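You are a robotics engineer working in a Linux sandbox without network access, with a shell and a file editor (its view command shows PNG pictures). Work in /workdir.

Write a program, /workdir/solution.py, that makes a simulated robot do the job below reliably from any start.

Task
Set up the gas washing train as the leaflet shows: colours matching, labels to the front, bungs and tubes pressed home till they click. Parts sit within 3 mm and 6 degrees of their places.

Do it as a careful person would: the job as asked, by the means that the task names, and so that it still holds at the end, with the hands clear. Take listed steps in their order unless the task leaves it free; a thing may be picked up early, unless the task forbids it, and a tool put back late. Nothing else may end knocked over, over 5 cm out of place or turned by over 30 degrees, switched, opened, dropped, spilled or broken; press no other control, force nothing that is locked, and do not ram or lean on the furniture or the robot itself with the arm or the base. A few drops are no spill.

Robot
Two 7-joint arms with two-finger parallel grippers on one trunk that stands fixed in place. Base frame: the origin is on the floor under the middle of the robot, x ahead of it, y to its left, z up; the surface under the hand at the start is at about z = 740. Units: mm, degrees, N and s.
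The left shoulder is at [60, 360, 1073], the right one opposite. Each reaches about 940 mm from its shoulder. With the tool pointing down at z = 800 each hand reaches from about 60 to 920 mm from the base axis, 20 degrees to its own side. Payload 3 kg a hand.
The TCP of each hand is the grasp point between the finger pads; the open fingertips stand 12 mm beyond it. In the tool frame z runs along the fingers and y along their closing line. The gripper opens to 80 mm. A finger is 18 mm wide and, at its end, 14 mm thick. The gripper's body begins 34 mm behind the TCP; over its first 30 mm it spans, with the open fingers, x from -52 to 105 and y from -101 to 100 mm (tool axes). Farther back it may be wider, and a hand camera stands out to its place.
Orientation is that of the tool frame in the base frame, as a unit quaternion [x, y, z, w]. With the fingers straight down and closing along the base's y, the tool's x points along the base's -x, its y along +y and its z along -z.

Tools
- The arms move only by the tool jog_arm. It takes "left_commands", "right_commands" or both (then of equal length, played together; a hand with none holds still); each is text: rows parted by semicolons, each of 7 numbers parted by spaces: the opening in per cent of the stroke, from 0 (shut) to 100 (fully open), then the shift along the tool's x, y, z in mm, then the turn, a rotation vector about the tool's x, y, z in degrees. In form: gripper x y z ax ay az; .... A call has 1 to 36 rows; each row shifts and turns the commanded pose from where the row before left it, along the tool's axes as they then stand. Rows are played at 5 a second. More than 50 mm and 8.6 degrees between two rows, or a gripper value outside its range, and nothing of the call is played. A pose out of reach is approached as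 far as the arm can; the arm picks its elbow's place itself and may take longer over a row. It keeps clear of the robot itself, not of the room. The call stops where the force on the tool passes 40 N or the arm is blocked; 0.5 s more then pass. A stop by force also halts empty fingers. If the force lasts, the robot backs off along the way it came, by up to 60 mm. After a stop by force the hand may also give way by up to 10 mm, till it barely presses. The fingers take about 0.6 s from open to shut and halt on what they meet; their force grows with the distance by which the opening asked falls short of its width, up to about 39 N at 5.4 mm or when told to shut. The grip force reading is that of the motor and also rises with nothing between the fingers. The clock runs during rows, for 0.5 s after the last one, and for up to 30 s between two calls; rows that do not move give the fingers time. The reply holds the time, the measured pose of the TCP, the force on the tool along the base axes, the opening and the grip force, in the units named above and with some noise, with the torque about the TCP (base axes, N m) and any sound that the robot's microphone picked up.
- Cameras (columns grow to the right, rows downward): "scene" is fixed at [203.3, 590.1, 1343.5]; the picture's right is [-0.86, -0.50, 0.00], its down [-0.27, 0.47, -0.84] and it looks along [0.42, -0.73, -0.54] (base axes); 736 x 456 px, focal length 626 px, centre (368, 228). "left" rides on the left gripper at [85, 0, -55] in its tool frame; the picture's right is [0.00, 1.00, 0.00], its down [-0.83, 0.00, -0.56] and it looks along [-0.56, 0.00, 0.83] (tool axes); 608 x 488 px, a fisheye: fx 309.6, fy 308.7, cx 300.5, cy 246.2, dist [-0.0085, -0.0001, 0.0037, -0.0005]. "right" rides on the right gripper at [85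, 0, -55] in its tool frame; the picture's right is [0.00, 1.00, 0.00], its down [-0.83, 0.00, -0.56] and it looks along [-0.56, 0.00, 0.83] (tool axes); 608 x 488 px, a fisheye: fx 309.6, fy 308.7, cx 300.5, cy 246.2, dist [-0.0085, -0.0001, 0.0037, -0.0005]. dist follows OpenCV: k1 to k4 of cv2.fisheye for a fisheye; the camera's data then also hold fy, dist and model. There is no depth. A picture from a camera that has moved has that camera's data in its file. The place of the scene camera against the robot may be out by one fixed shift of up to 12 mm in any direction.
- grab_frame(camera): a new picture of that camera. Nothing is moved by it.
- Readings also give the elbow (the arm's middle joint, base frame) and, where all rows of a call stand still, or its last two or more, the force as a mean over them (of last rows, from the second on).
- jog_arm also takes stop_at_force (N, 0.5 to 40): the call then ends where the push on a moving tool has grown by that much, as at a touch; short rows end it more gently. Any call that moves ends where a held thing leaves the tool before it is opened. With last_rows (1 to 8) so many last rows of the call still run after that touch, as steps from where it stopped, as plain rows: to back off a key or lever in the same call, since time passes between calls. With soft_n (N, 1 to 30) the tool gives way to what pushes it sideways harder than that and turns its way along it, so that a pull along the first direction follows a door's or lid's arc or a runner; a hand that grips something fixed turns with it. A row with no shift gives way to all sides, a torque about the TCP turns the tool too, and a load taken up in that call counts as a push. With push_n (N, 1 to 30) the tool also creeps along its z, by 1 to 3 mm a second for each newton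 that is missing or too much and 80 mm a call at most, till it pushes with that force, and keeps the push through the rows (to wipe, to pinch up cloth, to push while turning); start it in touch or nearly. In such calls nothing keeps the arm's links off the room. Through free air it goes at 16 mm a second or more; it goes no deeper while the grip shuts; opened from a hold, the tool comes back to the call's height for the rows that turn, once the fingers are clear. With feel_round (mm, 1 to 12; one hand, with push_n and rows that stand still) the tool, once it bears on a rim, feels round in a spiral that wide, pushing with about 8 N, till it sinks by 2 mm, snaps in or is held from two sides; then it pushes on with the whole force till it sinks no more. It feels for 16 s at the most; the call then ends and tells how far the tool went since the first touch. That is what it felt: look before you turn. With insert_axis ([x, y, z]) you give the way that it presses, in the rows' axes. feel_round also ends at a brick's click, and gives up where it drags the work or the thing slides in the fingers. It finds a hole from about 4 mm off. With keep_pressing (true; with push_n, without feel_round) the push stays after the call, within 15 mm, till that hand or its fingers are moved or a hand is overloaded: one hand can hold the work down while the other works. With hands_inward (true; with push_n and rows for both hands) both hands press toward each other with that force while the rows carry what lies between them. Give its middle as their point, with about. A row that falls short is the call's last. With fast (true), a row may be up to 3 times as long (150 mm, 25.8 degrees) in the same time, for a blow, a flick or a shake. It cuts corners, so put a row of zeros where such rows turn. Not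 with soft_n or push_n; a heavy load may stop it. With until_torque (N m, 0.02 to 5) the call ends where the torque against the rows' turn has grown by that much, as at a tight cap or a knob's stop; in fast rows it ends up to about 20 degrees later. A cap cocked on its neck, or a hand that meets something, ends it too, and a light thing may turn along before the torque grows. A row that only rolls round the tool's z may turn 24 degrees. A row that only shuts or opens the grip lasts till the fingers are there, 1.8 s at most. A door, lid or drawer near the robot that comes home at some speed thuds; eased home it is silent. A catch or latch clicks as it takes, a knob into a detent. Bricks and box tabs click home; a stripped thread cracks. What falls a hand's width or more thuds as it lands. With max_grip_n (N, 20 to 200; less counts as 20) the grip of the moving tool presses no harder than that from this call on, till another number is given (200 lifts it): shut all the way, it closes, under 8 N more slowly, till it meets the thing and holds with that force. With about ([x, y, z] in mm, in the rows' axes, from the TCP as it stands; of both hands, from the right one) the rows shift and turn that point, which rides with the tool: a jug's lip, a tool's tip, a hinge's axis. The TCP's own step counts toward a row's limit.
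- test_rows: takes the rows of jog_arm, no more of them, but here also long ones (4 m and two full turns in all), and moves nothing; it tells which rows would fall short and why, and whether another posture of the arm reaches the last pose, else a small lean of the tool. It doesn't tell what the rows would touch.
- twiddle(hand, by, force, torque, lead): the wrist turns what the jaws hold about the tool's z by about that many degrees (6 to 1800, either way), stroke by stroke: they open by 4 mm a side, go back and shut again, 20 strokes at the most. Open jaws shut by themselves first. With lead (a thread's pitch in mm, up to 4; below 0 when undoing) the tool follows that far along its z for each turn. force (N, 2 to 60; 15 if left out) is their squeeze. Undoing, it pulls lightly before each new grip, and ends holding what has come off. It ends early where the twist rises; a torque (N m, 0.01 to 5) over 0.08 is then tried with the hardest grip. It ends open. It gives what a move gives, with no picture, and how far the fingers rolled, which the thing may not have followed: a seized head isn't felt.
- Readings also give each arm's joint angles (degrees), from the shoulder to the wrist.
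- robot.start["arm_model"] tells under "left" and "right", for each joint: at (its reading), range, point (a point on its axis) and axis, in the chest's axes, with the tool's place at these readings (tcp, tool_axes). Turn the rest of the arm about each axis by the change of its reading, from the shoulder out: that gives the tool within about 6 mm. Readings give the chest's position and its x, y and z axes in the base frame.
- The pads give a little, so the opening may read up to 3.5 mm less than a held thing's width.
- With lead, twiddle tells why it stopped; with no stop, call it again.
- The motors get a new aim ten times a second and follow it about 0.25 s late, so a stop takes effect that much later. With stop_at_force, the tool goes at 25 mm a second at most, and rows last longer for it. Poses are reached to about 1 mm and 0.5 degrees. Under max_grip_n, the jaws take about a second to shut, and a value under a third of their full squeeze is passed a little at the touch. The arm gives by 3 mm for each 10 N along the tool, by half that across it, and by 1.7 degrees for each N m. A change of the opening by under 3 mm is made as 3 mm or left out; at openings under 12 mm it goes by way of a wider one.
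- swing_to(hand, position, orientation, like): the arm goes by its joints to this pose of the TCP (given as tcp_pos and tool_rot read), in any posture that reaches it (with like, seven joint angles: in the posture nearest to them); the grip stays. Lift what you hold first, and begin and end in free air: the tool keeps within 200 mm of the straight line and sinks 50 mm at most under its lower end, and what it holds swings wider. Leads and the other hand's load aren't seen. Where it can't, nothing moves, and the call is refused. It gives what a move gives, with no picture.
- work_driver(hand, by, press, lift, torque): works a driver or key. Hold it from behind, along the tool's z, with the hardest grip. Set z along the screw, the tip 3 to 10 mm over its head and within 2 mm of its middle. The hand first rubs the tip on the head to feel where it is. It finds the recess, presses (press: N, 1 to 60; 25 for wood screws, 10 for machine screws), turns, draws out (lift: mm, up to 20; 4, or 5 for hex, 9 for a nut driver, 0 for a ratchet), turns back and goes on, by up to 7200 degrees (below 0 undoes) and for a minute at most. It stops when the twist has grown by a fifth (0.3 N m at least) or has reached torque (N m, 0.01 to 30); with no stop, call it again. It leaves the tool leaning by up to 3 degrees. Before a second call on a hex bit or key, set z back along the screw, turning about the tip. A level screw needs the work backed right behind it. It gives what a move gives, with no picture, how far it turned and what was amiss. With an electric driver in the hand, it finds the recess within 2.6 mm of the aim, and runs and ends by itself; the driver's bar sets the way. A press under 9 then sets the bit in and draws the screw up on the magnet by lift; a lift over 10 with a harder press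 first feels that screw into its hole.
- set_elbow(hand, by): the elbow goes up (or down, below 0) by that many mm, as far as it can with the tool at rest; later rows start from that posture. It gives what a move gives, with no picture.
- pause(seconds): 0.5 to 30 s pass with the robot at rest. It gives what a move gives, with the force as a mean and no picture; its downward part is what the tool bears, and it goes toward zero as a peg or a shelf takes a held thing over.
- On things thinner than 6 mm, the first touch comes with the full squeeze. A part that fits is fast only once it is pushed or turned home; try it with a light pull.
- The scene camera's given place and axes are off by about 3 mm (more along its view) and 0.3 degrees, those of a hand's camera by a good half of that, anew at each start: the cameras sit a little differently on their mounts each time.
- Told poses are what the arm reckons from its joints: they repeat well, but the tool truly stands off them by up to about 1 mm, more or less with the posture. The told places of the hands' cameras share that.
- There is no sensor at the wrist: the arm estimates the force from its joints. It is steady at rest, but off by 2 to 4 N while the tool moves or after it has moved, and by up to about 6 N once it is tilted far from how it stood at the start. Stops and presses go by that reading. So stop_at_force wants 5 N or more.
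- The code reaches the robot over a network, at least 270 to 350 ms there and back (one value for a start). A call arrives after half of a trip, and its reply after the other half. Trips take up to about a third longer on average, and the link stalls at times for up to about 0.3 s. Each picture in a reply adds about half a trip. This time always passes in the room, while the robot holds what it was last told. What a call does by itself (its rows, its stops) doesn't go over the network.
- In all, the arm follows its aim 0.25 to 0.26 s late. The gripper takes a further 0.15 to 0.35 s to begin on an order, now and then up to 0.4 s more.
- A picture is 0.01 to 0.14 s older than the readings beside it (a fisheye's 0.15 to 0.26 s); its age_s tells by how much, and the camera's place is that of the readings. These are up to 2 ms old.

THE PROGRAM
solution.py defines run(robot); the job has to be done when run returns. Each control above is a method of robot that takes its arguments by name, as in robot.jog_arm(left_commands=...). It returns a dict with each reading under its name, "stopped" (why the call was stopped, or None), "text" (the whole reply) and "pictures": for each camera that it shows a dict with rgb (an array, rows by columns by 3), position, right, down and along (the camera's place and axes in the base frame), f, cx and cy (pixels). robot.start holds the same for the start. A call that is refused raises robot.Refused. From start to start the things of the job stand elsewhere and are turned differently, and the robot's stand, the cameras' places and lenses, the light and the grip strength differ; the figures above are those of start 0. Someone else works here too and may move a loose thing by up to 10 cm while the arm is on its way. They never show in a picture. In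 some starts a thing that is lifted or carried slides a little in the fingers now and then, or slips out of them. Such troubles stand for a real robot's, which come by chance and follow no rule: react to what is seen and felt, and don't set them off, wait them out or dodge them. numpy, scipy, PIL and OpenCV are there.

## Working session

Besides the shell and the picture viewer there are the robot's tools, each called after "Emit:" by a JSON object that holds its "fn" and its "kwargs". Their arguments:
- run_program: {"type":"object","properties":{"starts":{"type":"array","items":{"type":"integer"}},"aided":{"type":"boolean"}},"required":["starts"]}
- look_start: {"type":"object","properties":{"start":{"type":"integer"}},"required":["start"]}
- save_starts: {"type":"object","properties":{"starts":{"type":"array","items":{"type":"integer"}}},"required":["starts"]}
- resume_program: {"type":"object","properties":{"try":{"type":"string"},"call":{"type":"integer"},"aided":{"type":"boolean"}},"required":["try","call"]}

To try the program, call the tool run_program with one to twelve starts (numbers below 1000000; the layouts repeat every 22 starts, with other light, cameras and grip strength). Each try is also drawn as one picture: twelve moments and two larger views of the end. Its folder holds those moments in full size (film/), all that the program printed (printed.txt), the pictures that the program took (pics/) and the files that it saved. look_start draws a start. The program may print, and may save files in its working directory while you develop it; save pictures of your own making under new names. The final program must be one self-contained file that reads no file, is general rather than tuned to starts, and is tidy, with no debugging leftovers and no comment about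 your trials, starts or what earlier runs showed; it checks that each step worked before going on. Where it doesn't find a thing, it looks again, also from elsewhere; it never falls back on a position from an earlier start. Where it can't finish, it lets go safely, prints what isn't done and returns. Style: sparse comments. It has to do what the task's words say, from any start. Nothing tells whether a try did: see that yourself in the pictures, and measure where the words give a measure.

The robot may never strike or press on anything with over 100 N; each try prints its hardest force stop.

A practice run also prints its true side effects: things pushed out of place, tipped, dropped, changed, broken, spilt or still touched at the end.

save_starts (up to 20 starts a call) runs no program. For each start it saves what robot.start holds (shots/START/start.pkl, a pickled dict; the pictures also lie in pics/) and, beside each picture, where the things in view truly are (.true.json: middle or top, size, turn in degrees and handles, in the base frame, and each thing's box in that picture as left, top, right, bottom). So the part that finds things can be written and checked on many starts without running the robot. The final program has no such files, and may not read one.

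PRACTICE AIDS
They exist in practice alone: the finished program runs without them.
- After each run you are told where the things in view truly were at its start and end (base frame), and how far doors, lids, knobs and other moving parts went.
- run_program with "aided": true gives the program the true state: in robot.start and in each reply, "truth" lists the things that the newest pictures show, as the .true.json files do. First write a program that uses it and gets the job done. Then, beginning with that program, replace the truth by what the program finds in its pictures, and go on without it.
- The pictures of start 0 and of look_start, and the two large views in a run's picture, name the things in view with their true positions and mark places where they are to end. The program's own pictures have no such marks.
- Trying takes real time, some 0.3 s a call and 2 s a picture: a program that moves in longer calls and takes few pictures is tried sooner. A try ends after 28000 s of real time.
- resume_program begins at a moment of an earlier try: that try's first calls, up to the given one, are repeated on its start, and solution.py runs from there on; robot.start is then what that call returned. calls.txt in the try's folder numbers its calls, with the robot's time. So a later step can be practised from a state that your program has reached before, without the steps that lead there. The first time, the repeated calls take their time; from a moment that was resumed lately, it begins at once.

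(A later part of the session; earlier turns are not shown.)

```bash
cd /workdir; cat src/a_base.py src/b_camera.py
```

```text
"""Sets up the gas washing train: bottles, bungs, link tubes, thistle funnel, drying tube."""
import collections
import contextlib
import copy
import functools
import itertools

import cv2
import numpy as np
from scipy import ndimage
from scipy.optimize import least_squares, linear_sum_assignment
from scipy.spatial.transform import Rotation

HANDS = ("left", "right")
COLOURS = ("red", "blue", "yellow")
TABLE = 740.0
X, Y, Z = np.eye(3)


def unit(v):
    return v / np.maximum(np.linalg.norm(v, axis=-1, keepdims=True), 1e-9)


def wrap(angle, period=360.0):
    return (angle + period / 2) % period - period / 2


def heading(angle):
    return np.array([np.cos(np.radians(angle)), np.sin(np.radians(angle)), 0.0])


def bearing(v):
    return float(np.degrees(np.arctan2(v[1], v[0])))


def turn(axis, angle):
    return Rotation.from_rotvec(np.radians(angle) * np.asarray(axis, float)).as_matrix()


def rotvec(matrix):
    return np.degrees(Rotation.from_matrix(matrix).as_rotvec())


def frame(position=(0, 0, 0), rotation=np.eye(3)):
    pose = np.eye(4)
    pose[:3, :3], pose[:3, 3] = rotation, position
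    return pose


def frames(positions, rotations):
    poses = np.tile(np.eye(4), (len(positions), 1, 1))
    poses[:, :3, :3], poses[:, :3, 3] = rotations.as_matrix(), positions
    return poses


def upright(x, y, z, yaw):
    return frame((x, y, z), turn(Z, yaw))


def inverse(pose):
    return frame(-pose[:3, :3].T @ pose[:3, 3], pose[:3, :3].T)


def apply(pose, points):
    return np.asarray(points, float) @ pose[:3, :3].T + pose[:3, 3]


def carried(poses, points):
    """The points at each of the poses."""
    return points @ poses[:, :3, :3].transpose(0, 2, 1) + poses[:, None, :3, 3]


def shifted(pose, offset):
    return frame(pose[:3, 3] + offset, pose[:3, :3])


def raised(poses, height):
    poses = np.array(poses)
    poses[..., 2, 3] += height
    return poses


def nudged(pose, x):
    """The pose moved by x[:3] and turned by the rotation vector x[3:], in its own axes."""
    return pose @ frame(x[:3], Rotation.from_rotvec(np.radians(x[3:6])).as_matrix())


def gap(a, b):
    """Distance and angle between two poses."""
    return np.linalg.norm(a[:3, 3] - b[:3, 3]), np.linalg.norm(rotvec(a[:3, :3].T @ b[:3, :3]))


def lean(pose):
    return float(np.degrees(np.arccos(np.clip(pose[2, 2], -1, 1))))


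def plate(points, half_x, half_y, corner=0.0):
    """Signed distance in the plane from a rectangle with round corners."""
    x, y = np.abs(points[..., 0]) - half_x + corner, np.abs(points[..., 1]) - half_y + corner
    return np.hypot(np.maximum(x, 0), np.maximum(y, 0)) + np.minimum(np.maximum(x, y), 0) - corner


def solid(centre, half, corner=0.0, rotation=np.eye(3)):
    """A box whose upright edges are rounded: a cylinder, if they are rounded all the way."""
    return frame(centre, rotation), np.array(half, float), corner


def distance(shape, points):
    pose, half, corner = shape
    local = (points - pose[:3, 3]) @ pose[:3, :3]
    flat, high = plate(local, half[0], half[1], corner), np.abs(local[..., 2]) - half[2]
    return np.hypot(np.maximum(flat, 0), np.maximum(high, 0)) + np.minimum(np.maximum(flat, high), 0)


# ---------------------------------------------------------------- pictures

DOWN = np.diag([-1.0, 1.0, -1.0])
MOUNT = frame((85, 0, -55), turn(Y, -34.18) @ np.array([Y, -X, Z]).T)
STRENGTHS = {"redness": (1, -1, 0), "blueness": (-1, 0, 1), "yellowness": (0.5, 0.5, -1), "warmth": (1, 0, -1),
             "red fill": (0, -1, 0), "blue fill": (-1, 0, 0), "yellow fill": (0, 0, -1), "white fill": (0, 0, 1)}
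TINTS = {"red tint": (1, 0.4), "blue tint": (-0.5, 0.5), "yellow tint": (0, -1), "white tint": (-0.5, 0.5)}
TABLE_RGB = np.array([94.0, 111.0, 106.0])


def sample(image, pixels):
    flat = np.asarray(pixels, np.float32).reshape(-1, 2)
    flat = np.pad(flat, ((0, -len(flat) % 256), (0, 0))).reshape(-1, 256, 2)
    values = cv2.remap(image, flat, None, cv2.INTER_LINEAR, borderMode=cv2.BORDER_REPLICATE)
    values = values.reshape((-1,) + image.shape[2:])[:int(np.prod(pixels.shape[:-1]))]
    return values.reshape(pixels.shape[:-1] + image.shape[2:])


def white_balance(pictures):
    """Gains that give the bench, which fills most of these pictures, its usual tint."""
    bench = np.median(np.concatenate([p["rgb"][30:330, 120:480].reshape(-1, 3) for p in pictures]), 0)
    return TABLE_RGB / bench


class View:
    """A hand camera's picture with the camera's pose."""

    def __init__(self, picture, pose, opening=80.0, balance=np.ones(3), hand=None, mount=MOUNT):
        self.rgb = (picture["rgb"] * balance).astype(np.float32)
        self.pose, self.eye, self.opening, self.hand = pose, pose[:3, 3], opening, hand
        self.focal = np.array([picture["f"], picture["fy"]])
        self.centre = np.array([picture["cx"], picture["cy"]]) - 0.5
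        self.dist = np.asarray(picture["dist"], float)
        self.free = self.free_mask(inverse(mount))
        self.channels = {}

    def stretch(self, angle):
        k, a = self.dist, angle * angle
        return 1 + a * (k[0] + a * (k[1] + a * (k[2] + a * k[3])))

    def pixels(self, d):
        r = np.hypot(d[..., 0], d[..., 1]) + 1e-9
        angle = np.minimum(np.arctan2(r, d[..., 2]), 1.6)
        return self.centre + self.focal * d[..., :2] * (angle * self.stretch(angle) / r)[..., None]

    def project(self, points):
        return self.pixels((np.asarray(points, float) - self.eye) @ self.pose[:3, :3])

    def rays(self, pixels):
        xy = (np.asarray(pixels, float) - self.centre) / self.focal
        r = np.linalg.norm(xy, axis=-1, keepdims=True) + 1e-9
        angle = r / self.stretch(r / self.stretch(r))
        return np.concatenate([xy / r * np.sin(angle), np.cos(angle)], -1) @ self.pose[:3, :3].T

    def on_level(self, pixels, z):
        d = self.rays(pixels)
        return self.eye + d * ((z - self.eye[2]) / np.minimum(d[..., 2], -1e-3))[..., None]

    def free_mask(self, to_camera):
        """The pixels that show the room and not the gripper or the lens's dark corners."""
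        h, w = self.rgb.shape[:2]
        mask = np.zeros((h, w), np.uint8)
        cv2.circle(mask, tuple(int(c) for c in self.centre), 318, 1, -1)
        edge = [(19, y, -31) for y in np.linspace(-130, 130, 15)]
        body = np.vstack([self.pixels(apply(to_camera, edge)), [(w, h), (0, h)]])
        cv2.fillPoly(mask, [body.astype(np.int32)], 0)
        for side in (-1, 1):
            for rings in (((-1, 15.5, 12.5), (-1, 16, -7)), ((7, 16, -5), (14, 29, -24), (5, 29, -36))):
                corners = [(x, side * (self.opening / 2 + y), z)
                           for *ys, z in rings for y in ys for x in (-10.5, 10.5)]
                hull = cv2.convexHull(self.pixels(apply(to_camera, corners)).astype(np.int32))
                cv2.fillConvexPoly(mask, hull, 0)
        mask[[0, 1, -2, -1]] = 0
        mask[:, [0, 1, -2, -1]] = 0
        return mask.astype(np.float32)

    def moved(self, pose):
        """The same picture with the camera's pose given in other axes."""
        view = copy.copy(self)
        view.pose, view.eye = pose, pose[:3, 3]
        return view

    def without(self, solids):
        """The same picture with these solids masked out."""
        view = copy.copy(self)
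        view.free = self.free.copy()
        for pose, half, corner in solids:
            rim = np.array([np.clip((half[0] + 2) * heading(a) * (1 if corner == half[0] else 2), -half - 2, half + 2)
                            for a in range(0, 360, 15)])
            points = apply(pose, np.vstack([rim + z * (half[2] + 1) * Z for z in np.linspace(-1, 1, 5)]))
            cv2.fillConvexPoly(view.free, cv2.convexHull(self.project(points).astype(np.int32)), 0)
        return view

    def shows(self, pixels):
        return sample(self.free, pixels) > 0.99

    def __getitem__(self, name):
        """A channel of the picture: brightness, or how much each pixel has of a colour (0 to 1)."""
        if name not in self.channels:
            self.channels[name] = channel(self.rgb, name).astype(np.float32)
        return self.channels[name]

    def warp(self, name, points):
        """A channel's values at points of the room, and which of these points are in view."""
        pixels = self.project(points)
        return sample(self.rgb if name == "rgb" else self[name], pixels), self.shows(pixels)


def ramp(value, low, high):
    return np.clip((value - low) / (high - low), 0, 1)


def channel(rgb, name):
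    """Brightness, the strength of a colour (for edges), or how surely a pixel is of a colour (0 to 1)."""
    if name == "light":
        return np.log(rgb.mean(2) + 12)
    if name == "pallor":
        return np.log(rgb[..., 2] + 12)
    if name == "whiteness":
        return np.log(rgb.min(2) + 12)
    if name == "dark":
        light = cv2.GaussianBlur(channel(rgb, "light"), (0, 0), 0.7)
        return ramp(cv2.morphologyEx(light, cv2.MORPH_BLACKHAT, np.ones((15, 15))), 0.08, 0.45)
    if name == "glint":
        pallor = cv2.GaussianBlur(channel(rgb, "pallor"), (0, 0), 1.0)
        return ramp(cv2.morphologyEx(pallor, cv2.MORPH_TOPHAT, np.ones((13, 13))), 0.03, 0.2)
    if name in STRENGTHS:
        return rgb @ np.float32(STRENGTHS[name]) / 100
    red, green, blue = np.moveaxis(np.log(cv2.GaussianBlur(rgb, (0, 0), 0.7) + 6), 2, 0)
    r, b = red - green, blue - green
    if name in TINTS:
        return TINTS[name][0] * r + TINTS[name][1] * b
    if name == "red":
        return ramp(r - 0.7 * np.abs(b), 0.05, 0.6)
    if name == "blue":
        return ramp(np.minimum(b, -r), 0.06, 0.42)
    if name == "yellow":
        return ramp(-b - 1.5 * np.abs(r - 0.1), 0.22, 0.65)
    if name == "wood":
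        return ramp(r, 0.0, 0.12) * ramp(-b, 0.05, 0.18) * ramp(-b - 1.5 * r, 0.45, 0.3) * ramp(r + b, 0.3, 0.15)
    if name == "white":
        return ramp(np.hypot(r - 0.02, b + 0.02), 0.24, 0.1)
    if name == "bench":
        return ramp(np.abs(r + 0.2), 0.14, 0.09) * ramp(np.abs(b + 0.03), 0.2, 0.13)
    bench = channel(rgb, "bench") > 0.5
    if name == "foreign":
        return ramp(np.hypot(r - np.median(r[bench]), 0.3 * (b - np.median(b[bench]))), 0.015, 0.085)
    if name == "pale":
        return channel(rgb, "white") * ramp(blue - np.median(blue[bench]), -0.1, 0.35)
    raise KeyError(name)


def floor_grid(xs, ys, z):
    return np.stack(np.broadcast_arrays(np.asarray(xs)[:, None], np.asarray(ys)[None, :], z), -1)


# ---------------------------------------------------------------- fitting outlines to edges

def segment(a, b, outward, count, trim=0.12):
    """Points along an edge, its direction, and the direction toward the brighter side."""
    a, b = np.asarray(a, float), np.asarray(b, float)
    points = a + np.linspace(trim, 1 - trim, count)[:, None] * (b - a)
    return np.stack([points, np.tile(unit(b - a), (count, 1)), np.tile(outward, (count, 1))])


def circle(centre, radius, sign, count, eye):
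    """A level circle whose points keep their places toward the eye, however the circle's frame is turned."""
    a = np.radians(bearing(np.subtract(eye, centre)) + (np.arange(count) + 0.5) * 360 / count)
    radial = np.stack([np.cos(a), np.sin(a), 0 * a], 1)
    return np.stack([np.asarray(centre) + radius * radial, np.cross(Z, radial), sign * radial])


def bore(centre, eye, count=14):
    """The dark part of a chamfered hole in a level face as seen from the eye, darker inside."""
    outline = circle((0, 0, 0), 3.05, 1, count, eye - centre)
    points = outline[0] + 0.8 * (eye - centre) / (eye - centre)[2] * (1, 1, 0)
    outline[0] = centre + points * np.minimum(4.2 / np.linalg.norm(points, axis=1, keepdims=True), 1)
    return outline


def rod_outline(a, b, radius_a, radius_b, eye, count=6):
    """The silhouette of a round rod as seen from the eye, brighter inside."""
    axis = unit(b - a)
    side = unit(np.cross(axis, eye - a))
    toward = np.cross(side, axis)
    graze = np.arccos(np.clip(radius_a / ((eye - a) @ toward), 0, 0.99))
    lines = [segment(a + radius_a * n, b + radius_b * n, -n, count)
             for n in (np.cos(graze) * toward + k * np.sin(graze) * side for k in (-1, 1))]
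    for end, radius, out in ((a, radius_a, -axis), (b, radius_b, axis)):
        sweep = np.linspace(-0.8, 0.8, count)[:, None]
        angle = np.pi - sweep * (np.pi - graze) if (eye - end) @ out > 0 else sweep * graze
        radial = np.cos(angle) * toward + np.sin(angle) * side
        lines.append(np.stack([end + radius * radial, np.cross(axis, radial), -unit(radial + out)]))
    return np.concatenate(lines, 1)


def placed(outline, pose):
    return np.stack([apply(pose, outline[0]), outline[1] @ pose[:3, :3].T, outline[2] @ pose[:3, :3].T])


def find_edges(view, name, outline, reach, floor, masked=True):
    """For each outline point, the strongest rise of a channel across it, within reach pixels."""
    points, tangent, outward = outline
    at = view.project(points)
    along = unit(view.project(points + 0.2 * tangent) - at)
    normal = np.stack([-along[:, 1], along[:, 0]], 1)
    normal *= np.sign(((view.project(points + 0.2 * outward) - at) * normal).sum(1))[:, None]
    steps = np.arange(-reach - 1, reach + 1.01, 0.5)
    line = at[:, None] + steps[None, :, None] * normal[:, None]
    profile = sum(sample(view[name], line + w * along[:, None]) for w in (-1, 0, 1)) / 3
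    slope = 2 * ndimage.gaussian_filter1d(profile, 1.6, axis=1, order=1)
    best = (slope * np.exp(-0.35 * (steps / reach) ** 2))[:, 2:-2].argmax(1) + 2
    low, peak, high = (slope[np.arange(len(at)), best + k] for k in (-1, 0, 1))
    offset = steps[best] + 0.5 * np.clip(0.5 * (low - high) / np.minimum(low - 2 * peak + high, -1e-9), -1, 1)
    seen = (view.shows(at) if masked else np.ones(len(at), bool)) & np.isfinite(floor)
    good = seen & (peak > floor) & (peak >= 0.97 * np.maximum(low, high))
    return at + offset[:, None] * normal, normal, good, seen


def fit_outline(views, outlines, start, spread, reaches=(8, 4, 2)):
    """Adjusts the numbers x till outlines(x, view), a list of (channel, floor, outline), lie on edges.

    Returns x and the share of the points in view that ended on an edge."""
    def forgive_strays(z):
        on_edge = np.arange(len(z)) < len(z) - len(start)
        return np.where(on_edge, [np.log1p(z), 1 / (1 + z), -1 / (1 + z) ** 2], [z, 1 + 0 * z, 0 * z])

    x, share = np.array(start, float), 0.0
    for reach in reaches:
        found = [[find_edges(v, name, outline, reach, floor, v.hand is not None)
                  for name, floor, outline in outlines(x, v)] for v in views]

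        def misfit(x):
            parts = [((view.project(outline[0][good]) - at[good]) * normal[good]).sum(1)
                     for view, edges in zip(views, found)
                     for (_, _, outline), (at, normal, good, _) in zip(outlines(x, view), edges)]
            return np.concatenate(parts + [0.3 * (x - start) / spread])

        result = least_squares(misfit, x, loss=forgive_strays, f_scale=max(0.4, reach / 5), max_nfev=12)
        seen = sum(edge[3].sum() for edges in found for edge in edges)
        x, share = result.x, (np.abs(result.fun[:-len(x)]) < 0.9).sum() / max(seen, 12)
    return x, share


def calibrate_mount(pictures, opening):
    """The camera's true place on the gripper, from where the black finger pads lie in its pictures."""
    a, b, c, d, e, f = np.array([(8.8, 9.12, 9.72), (8.8, -0.8, 9.39), (8.8, 9.4, -5.43), (8.8, 8.1, -5.83),
                                 (-8.8, 8.42, -5.44), (-8.8, 0.1, -5.47)]) + opening / 2 * Y
    pad = np.concatenate([segment(a, b, Z, 8, 0.15), segment(a, c, Y, 12, 0.15),
                          segment(d, e, Y, 12, 0.15), segment(e, f, -X, 6, 0.15)], 1)
    pads = np.concatenate([pad, pad * (1, -1, 1)], 1)

    def mount(x):
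        return nudged(MOUNT, (x[0], x[1], x[2], 0, 0, x[3]))

    x, share = fit_outline([View(p, MOUNT) for p in pictures],
                           lambda x, _: [("light", 0.04, placed(pads, MOUNT @ inverse(mount(x))))],
                           np.zeros(4), np.array([5, 5, 5, 0.3]), (14, 8, 4, 2))
    return mount(x) if share > 0.6 else MOUNT
```

```bash
cd /workdir; cat src/c_arm.py src/d_find.py
```

```text
# ---------------------------------------------------------------- arms

def tool_rotation(yaw, tilt=(0.0, 0.0, 0.0)):
    """Fingers down, turned by yaw about the vertical, then tilted by a level rotation vector."""
    return Rotation.from_rotvec(np.radians(tilt)).as_matrix() @ turn(Z, yaw) @ DOWN


def yaw_and_tilt(rotation):
    axis = np.cross(-Z, rotation[:, 2])
    tilt = unit(axis) * np.degrees(np.arctan2(np.linalg.norm(axis), -rotation[2, 2]))
    return bearing(Rotation.from_rotvec(-np.radians(tilt)).as_matrix() @ -rotation[:, 0]), tilt


def between(a, b, step, laps=0):
    """Poses from a (left out) to b, no farther apart than step, with laps extra whole turns of the wrist."""
    (yaw0, tilt0), (yaw1, tilt1) = yaw_and_tilt(a[:3, :3]), yaw_and_tilt(b[:3, :3])
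    spin, shift = wrap(yaw1 - yaw0) + 360 * laps, b[:3, 3] - a[:3, 3]
    count = int(np.ceil(max(np.linalg.norm(shift) / step, (abs(spin) + np.linalg.norm(tilt1 - tilt0)) / 8.0, 1)))
    return [frame(a[:3, 3] + s * shift, tool_rotation(yaw0 + s * spin, tilt0 + s * (tilt1 - tilt0)))
            for s in np.arange(1, count + 1) / count]


def through(corners, step):
    return [pose for a, b in zip(corners, corners[1:]) for pose in between(a, b, step)]


class Kinematics:
    def __init__(self, model, chest):
        self.zero = np.array(model["at"])
        self.low, self.high = (np.array(model["range"]) + (5, -5)).T
        self.low[[3, 5]] = 30, 6  # a straight elbow or wrist is singular
        self.points = apply(chest, model["point"])
        self.axes = unit(np.array(model["axis"]) @ chest[:3, :3].T)
        self.tool = chest @ frame(model["tcp"], Rotation.from_matrix(np.array(model["tool_axes"]).T).as_matrix())
        self.shoulder = self.points[0]

    def forward(self, q):
        """Tool poses, joint points and joint axes for rows of joint angles."""
        change = np.radians(q - self.zero)
        rotation, origin = np.tile(np.eye(3), (len(q), 1, 1)), np.zeros((len(q), 3))
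        points, axes = np.empty((2, len(q), 7, 3))
        for j, (point, axis) in enumerate(zip(self.points, self.axes)):
            points[:, j], axes[:, j] = origin + rotation @ point, rotation @ axis
            k, a = np.cross(np.eye(3), axis), change[:, j, None, None]
            rotation = rotation @ (np.eye(3) + np.sin(a) * k + (1 - np.cos(a)) * (k @ k))
            origin = points[:, j] - rotation @ point
        poses = np.tile(np.eye(4), (len(q), 1, 1))
        poses[:, :3, :3], poses[:, :3, 3] = rotation @ self.tool[:3, :3], origin + rotation @ self.tool[:3, 3]
        return poses, points, axes

    def seeds(self, poses):
        wrist = poses[:, :3, 3] - 200 * poses[:, :3, 2] - self.shoulder
        q = np.tile([0.0, 25, 0, 105, 0, 50, 0], (len(poses), 1))
        q[:, 0] = np.degrees(np.arctan2(wrist[:, 1], wrist[:, 0])) * self.axes[0, 2]
        now = self.forward(q)[0]
        left = np.einsum("nji,njk->nik", now[:, :3, :3], poses[:, :3, :3])
        spin = np.degrees(np.arctan2(left[:, 1, 0] - left[:, 0, 1], left[:, 0, 0] + left[:, 1, 1]))
        middle = (self.low[6] + self.high[6]) / 2
        q[:, 6] = middle + wrap(spin * np.sign(self.axes[6] @ self.tool[:3, 2]) - middle)
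        return q

    def step(self, poses, q, wish):
        """Joint angles nearer to the poses by the least change from the wished one, and how far off q was."""
        now, points, axes = self.forward(q)
        spin = Rotation.from_matrix(poses[:, :3, :3] @ now[:, :3, :3].transpose(0, 2, 1)).as_rotvec()
        error = np.hstack([(poses[:, :3, 3] - now[:, :3, 3]) / 300, spin])
        jac = np.concatenate([np.cross(axes, now[:, None, :3, 3] - points) / 300, axes], 2).transpose(0, 2, 1)
        need = error - np.einsum("nij,nj->ni", jac, wish)
        gram = jac @ jac.transpose(0, 2, 1) + 1e-3 * np.eye(6)
        move = wish + np.einsum("nij,ni->nj", jac, np.linalg.solve(gram, need[..., None])[..., 0])
        move /= np.maximum(np.abs(move).max(1, keepdims=True) / 0.35, 1)
        return np.clip(q + np.degrees(move), self.low, self.high), np.linalg.norm(error, axis=1)

    def solve(self, poses, q=None, rounds=22):
        """Joint angles with the elbow up for each pose, and how awkward they are (inf: out of reach)."""
        poses = np.asarray(poses)
        q = self.seeds(poses) if q is None else np.array(q, float)
        for k in range(rounds):
            q, error = self.step(poses, q, np.radians(q) * (0, 0, -0.3, 0, 0, 0, 0) * (k < rounds - 4))
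        margin = np.minimum(q - self.low, self.high - q)
        cost = (ramp(margin, np.array([15, 15, 15, 22, 15, 18, 12]), 0) ** 2).sum(1) + (q[:, 4] / 90) ** 2
        return q, np.where(error < 0.004, cost, np.inf)

    def follow(self, q, path):
        """The joint angles along a path if the elbow is kept up; None if the arm can't follow it."""
        rows = [np.array(q, float)]
        for pose in path[1::2] + path[-1:]:
            q, cost = self.solve([pose], rows[-1:], 8)
            if not np.isfinite(cost[0]):
                return None
            rows.append(q[0])
        return np.array(rows)

    def drift(self, q, path):
        """The joint angles along a path as the arm picks them itself, and how far they swing the elbow sideways."""
        rows = [np.array([q], float)]
        for pose in path:
            rows.append(self.step(pose[None], rows[-1], np.zeros((1, 7)))[0])
        points = self.forward(np.vstack(rows))[1] - self.shoulder
        return np.vstack(rows), np.abs((points[:, 3] * unit(np.cross(Z, points[:, 4]))).sum(1))


class Arm:
    def __init__(self, robot, name, readings):
        self.robot, self.name, self.readings = robot, name, readings
        self.side = 1 if name == "left" else -1
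        start = robot.start
        self.kinematics = Kinematics(start["arm_model"][name],
                                     frame(start["chest position"], np.array(start["chest axes"]).T))
        self.aim = self.pose
        self.opening = 80.0 if self.width > 78 else self.width
        self.mount, self.balance, self.offsets = MOUNT, np.ones(3), []
        self.heard, self.popped = "", False

    @property
    def pose(self):
        rotation = Rotation.from_quat(self.readings[self.name + "_tool_rot"]).as_matrix()
        return frame(self.readings[self.name + "_tcp_pos"], rotation)

    @property
    def width(self):
        return self.readings[self.name + "_width"]

    @property
    def joints(self):
        return np.array(self.readings[self.name + "_joint angles"])

    @property
    def force(self):
        return np.array(self.readings[self.name + "_contact_force"])

    def note(self, reply):
        self.readings.update(reply)
        self.heard += " " + str(reply.get("heard") or "")
        self.popped |= "pop" in self.heard
        return reply.get("stopped")

    def play(self, path, **options):
        """Moves through the poses, one a row. Returns why the move was stopped, or None."""
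        for first in range(0, len(path), 36):
            rows, poses = [], [self.aim] + path[first:first + 36]
            for a, b in zip(poses, poses[1:]):
                step = inverse(a) @ b
                values = [self.opening / 0.8, *step[:3, 3], *rotvec(step[:3, :3])]
                rows.append(" ".join(f"{v:.3f}" for v in values))
            try:
                stopped = self.note(self.robot.jog_arm(**{self.name + "_commands": ";".join(rows)}, **options))
            except self.robot.Refused as refusal:
                return str(refusal)
            self.track(poses, stopped or "push_n" in options)
            if stopped:
                return stopped
        return None

    def track(self, poses, cut_short):
        """Keeps the estimate of the commanded pose, from which the next rows start, in step with the arm."""
        now, aim = self.pose, poses[-1]
        distance, angle = gap(now, aim)
        if cut_short or distance > 3 or angle > 1.5:
            nearest = min(poses, key=lambda pose: sum(gap(pose, now)))
            self.aim = frame(now[:3, 3], (nearest if gap(nearest, now)[1] < 1 else now)[:3, :3])
        elif gap(poses[0], aim)[0] > 1:
            error = inverse(aim) @ now
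            self.aim = nudged(aim, np.r_[0.4 * error[:3, 3], 0.15 * rotvec(error[:3, :3])])
        else:
            self.aim = aim

    def sweep(self, path, room):
        """Plays a path through free air, raising the elbow again where it drifts aside or runs out of room."""
        while path:
            q, sway = self.kinematics.drift(self.joints, path)
            astray = (sway > 70) | ((sway > 12) & (room(q) < 0))
            count = min(max(np.argmax(np.r_[astray[1:], True]), 3), len(path))
            stopped = self.play(path[:count])
            if stopped:
                return stopped
            path = path[count:]
            if path or astray[count] or sway[count] > 45:
                self.raise_elbow()
        return None

    def raise_elbow(self):
        q, cost = self.kinematics.solve([self.aim], [self.joints])
        if np.isfinite(cost[0]):
            with contextlib.suppress(self.robot.Refused):
                self.note(self.robot.swing_to(hand=self.name, position=self.aim[:3, 3].tolist(), like=q[0].tolist(),
                                              orientation=Rotation.from_matrix(self.aim[:3, :3]).as_quat().tolist()))

    def move(self, pose, step=35.0, **options):
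        return self.play(between(self.aim, pose, step), **options)

    def settle(self, pose, point):
        """Takes out most of what is left of the error at a point of the tool's frame."""
        miss = apply(pose, point) - apply(self.pose, point)
        if np.linalg.norm(miss) > 0.6:
            self.play([shifted(self.aim, 0.7 * miss)])

    def rest(self, rows=3, **options):
        return self.play([self.aim] * rows, **options)

    def grip(self, opening, **options):
        was_holding = self.opening == 0
        self.opening = float(np.clip(opening, 0, 80))
        self.rest(3, **options)
        if was_holding and gap(self.aim, self.pose)[0] > 1:
            self.aim = frame(self.pose[:3, 3], self.aim[:3, :3])

    def picture(self):
        picture = self.robot.grab_frame(camera=self.name)["pictures"][self.name]
        u, _, vt = np.linalg.svd(np.array([picture["right"], picture["down"], picture["along"]], float).T)
        tool = frame(picture["position"], u @ vt) @ inverse(MOUNT)
        self.offsets.append(np.r_[(self.pose - tool)[:3, 3], rotvec(self.pose[:3, :3] @ tool[:3, :3].T)])
        return dict(picture, tool=tool)

    def view(self, picture=None):
        """A view whose pose agrees with the arm's readings, which stand off the pictures' data by a steady bit."""
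        picture = picture or self.picture()
        offset, tool = np.median(self.offsets, 0), picture["tool"]
        tool = frame(tool[:3, 3] + offset[:3], Rotation.from_rotvec(np.radians(offset[3:])).as_matrix() @ tool[:3, :3])
        return View(picture, tool @ self.mount, self.width, self.balance, self.name, self.mount)


# ---------------------------------------------------------------- finding things

def mosaic(views, name, points):
    """A channel at points of the room, as a mean over the views in which near ones count most."""
    total, weight = 0.0, 0.0
    for view in views:
        value, seen = view.warp(name, points)
        share = seen * (300 / np.maximum(np.linalg.norm(points - view.eye, axis=-1), 200)) ** 3
        total, weight = total + share * value, weight + share
    return (total / (weight + 0.03)).astype(np.float32)


def match(image, grid, pattern, size, yaws=(0.0,), count=1, apart=30.0):
    """The best places (score, x, y, yaw) for a pattern, which gives masks of what is on and off it."""
    step = grid[1, 0, 0] - grid[0, 0, 0]
    span = step * np.arange(-int(size / step), int(size / step) + 1)
    best, best_yaw = np.full(image.shape, -9.0), np.zeros(image.shape)
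    for yaw in yaws:
        on, off = pattern(floor_grid(span, span, 0) @ turn(Z, yaw))
        score = cv2.filter2D(image, -1, (on / on.sum() - off / off.sum()).astype(np.float32))
        best_yaw[score > best] = yaw
        best = np.maximum(best, score)
    peaks = []
    for _ in range(count):
        at = np.unravel_index(best.argmax(), best.shape)
        peaks.append((best[at], grid[at][0], grid[at][1], best_yaw[at]))
        best[np.linalg.norm(grid - grid[at], axis=-1) < apart] = -9
    return peaks


def patch(half_x, half_y, corner=0.0, band=10.0):
    def pattern(points):
        distance = plate(points, half_x, half_y, corner)
        return distance < 0, (distance > 1) & (distance < band)
    return pattern


def nearest_views(views, point, count):
    """The views that show a point from nearest."""
    showing = [v for v in views if v.shows(v.project([point]))[0]]
    return sorted(showing, key=lambda v: np.linalg.norm(v.eye - point))[:count]


def fit_level(views, outlines, pose, spread=(10, 10, 5), reaches=(8, 4, 2)):
    """Fits outlines(pose, view) by shifting the pose level and turning it about the vertical."""
    def moved(x):
        return frame(pose[:3, 3] + (x[0], x[1], 0), turn(Z, x[2]) @ pose[:3, :3])

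    x, share = fit_outline(views, lambda x, view: outlines(moved(x), view), np.zeros(3), np.array(spread), reaches)
    return moved(x), share


def rectangle(centre, half_x, half_y, sign, counts):
    corners = np.asarray(centre) + np.array([(1, -1, 0), (1, 1, 0), (-1, 1, 0), (-1, -1, 0)]) * (half_x, half_y, 0)
    return np.concatenate([segment(corners[k], corners[(k + 1) % 4], sign * out, counts[k % 2])
                           for k, out in enumerate((X, Y, -X, -Y))], 1)


def tray_outlines(pose, view):
    pockets = np.concatenate([rectangle((x, 0, 23), 25.75, 25.75, 1, (7, 7)) for x in (-90, 0, 90)], 1)
    return [("light", 0.02, placed(pockets, pose))]


def rack_outlines(pose, view):
    return [("warmth", 0.03, placed(rectangle((0, 0, 86), 168, 12, -1, (4, 30)), pose))]


class Bench:
    """What is no part of the train: tray, rack, leaflet, side wall and whatever else stands about."""

    def __init__(self, views, tray=None):
        self.grid = grid = floor_grid(np.arange(300, 1130, 3.0), np.arange(-720, 720, 3.0), TABLE)
        self.covered = covered = self.hidden(views, grid)
        wood = covered * ramp(mosaic(views, "wood", grid), 0.2, 0.6)
        across = np.arange(-130, -50, 1.5)

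        def best(image, pattern, size, outlines=None):
            _, x, y, yaw = match(image, grid, pattern, size, across)[0]
            pose = upright(x, y, TABLE, yaw)
            if outlines:
                pose, _ = fit_level(nearest_views(views, pose[:3, 3], 5), outlines, pose, (3, 3, 2), (4, 2))
            return pose

        def easel(points):
            on, off = patch(210, 96, band=15)(points)
            return on & (points[..., 1] < -30), off & (points[..., 1] < -30)

        self.tray = best(wood, patch(152, 40), 175, tray_outlines) if tray is None else tray
        self.rack = best(wood * ~self.under(self.tray, 154, 41), patch(170, 30), 190, rack_outlines)
        covered[self.under(self.tray, 162, 50) | self.under(self.rack, 180, 40)] = 0
        self.leaflet = best(covered, easel, 255)
        covered[self.under(self.leaflet, 222, 200)] *= grid[self.under(self.leaflet, 222, 200)][:, 0] < self.leaflet[0, 3] - 150
        self.wall = grid[0, np.argmax(covered[35:165].mean(0) < 0.5), 1]
        covered[grid[..., 1] < self.wall + 15] = 0
        self.clutter = []

    @staticmethod
    def hidden(views, points, grounds=("bench",)):
        """1 where no view looks past a point at one of these grounds."""
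        seen = [np.prod(view.warp(ground, points), 0) for view in views for ground in grounds]
        return 1 - np.max(seen, 0).astype(np.float32)

    def under(self, pose, half_x, half_y):
        return plate(apply(inverse(pose), self.grid), half_x, half_y) < 0

    def bears(self, foot):
        """Whether a bottle could stand with its foot here: on the bench, on the tray or in a pocket."""
        x, y, z = apply(inverse(self.tray), foot)
        outside = plate(np.array([x, y]), 135, 40)
        return outside > 15 if z < 3 else outside < 3 and (z > 15 or np.hypot(wrap(x, 90), y) < 4)

    def note_clutter(self, views, parts):
        """Takes what covers the bench and is no part of the job for an obstacle."""
        covered = self.covered > 0.5
        for part in parts:
            for shape in part.solids_at(part.pose) if part.pose is not None else ():
                covered &= np.min([distance(shape, self.grid + z * Z) for z in (5, 25)], 0) > 13
        covered &= (self.grid[..., 0] > 380) & (self.grid[..., 0] < 1000) & (self.grid[..., 1] < 560)
        labels, count = ndimage.label(ndimage.binary_opening(ndimage.binary_closing(covered), np.ones((4, 4))))
        for k in range(1, count + 1):
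            cells = self.grid[labels == k]
            (x, y), (length, width), yaw = cv2.minAreaRect(cells[:, :2].astype(np.float32))
            half = (length / 2 + 3, width / 2 + 3, self.height(views, cells))
            self.clutter.append(solid((x, y, TABLE), half, 0, turn(Z, yaw)))

    def height(self, views, cells):
        """The height over these cells at which the views stop agreeing on what they see there."""
        heights = np.arange(0, 160, 10.0)
        points = cells + heights[:, None, None] * Z
        colours, seen = map(np.array, zip(*(view.warp("rgb", points) for view in nearest_views(views, cells.mean(0), 5))))
        colours = np.ma.array(np.log(colours + 12), mask=np.repeat(~seen[..., None], 3, -1))
        agreed = np.abs(colours - colours.mean(0)).max((0, 3)).filled(0) < 0.25
        count = (agreed & (self.hidden(views, points, ("bench", "wood")) > 0.5)).sum(1)
        return heights[np.argmax(np.r_[(count < 0.3 * np.maximum.accumulate(count))[:-1], True])] + 5

    def solids(self):
        tray = [solid((0, 0, 11.5), (135, 40, 11.5)), solid((0, 0, 4), (153, 40, 4))]
        leaflet = [solid(apply(frame((0, -100, 0), turn(X, -30)), (0, 40, 155)), (211, 40, 155), 0, turn(X, -30))]
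        groups = ((self.tray, tray), (self.leaflet, leaflet),
                  (np.eye(4), [solid((600, self.wall - 200, 1000), (900, 200, 900))] + self.clutter))
        return [(pose @ own, half, corner) for pose, shapes in groups for own, half, corner in shapes]
```

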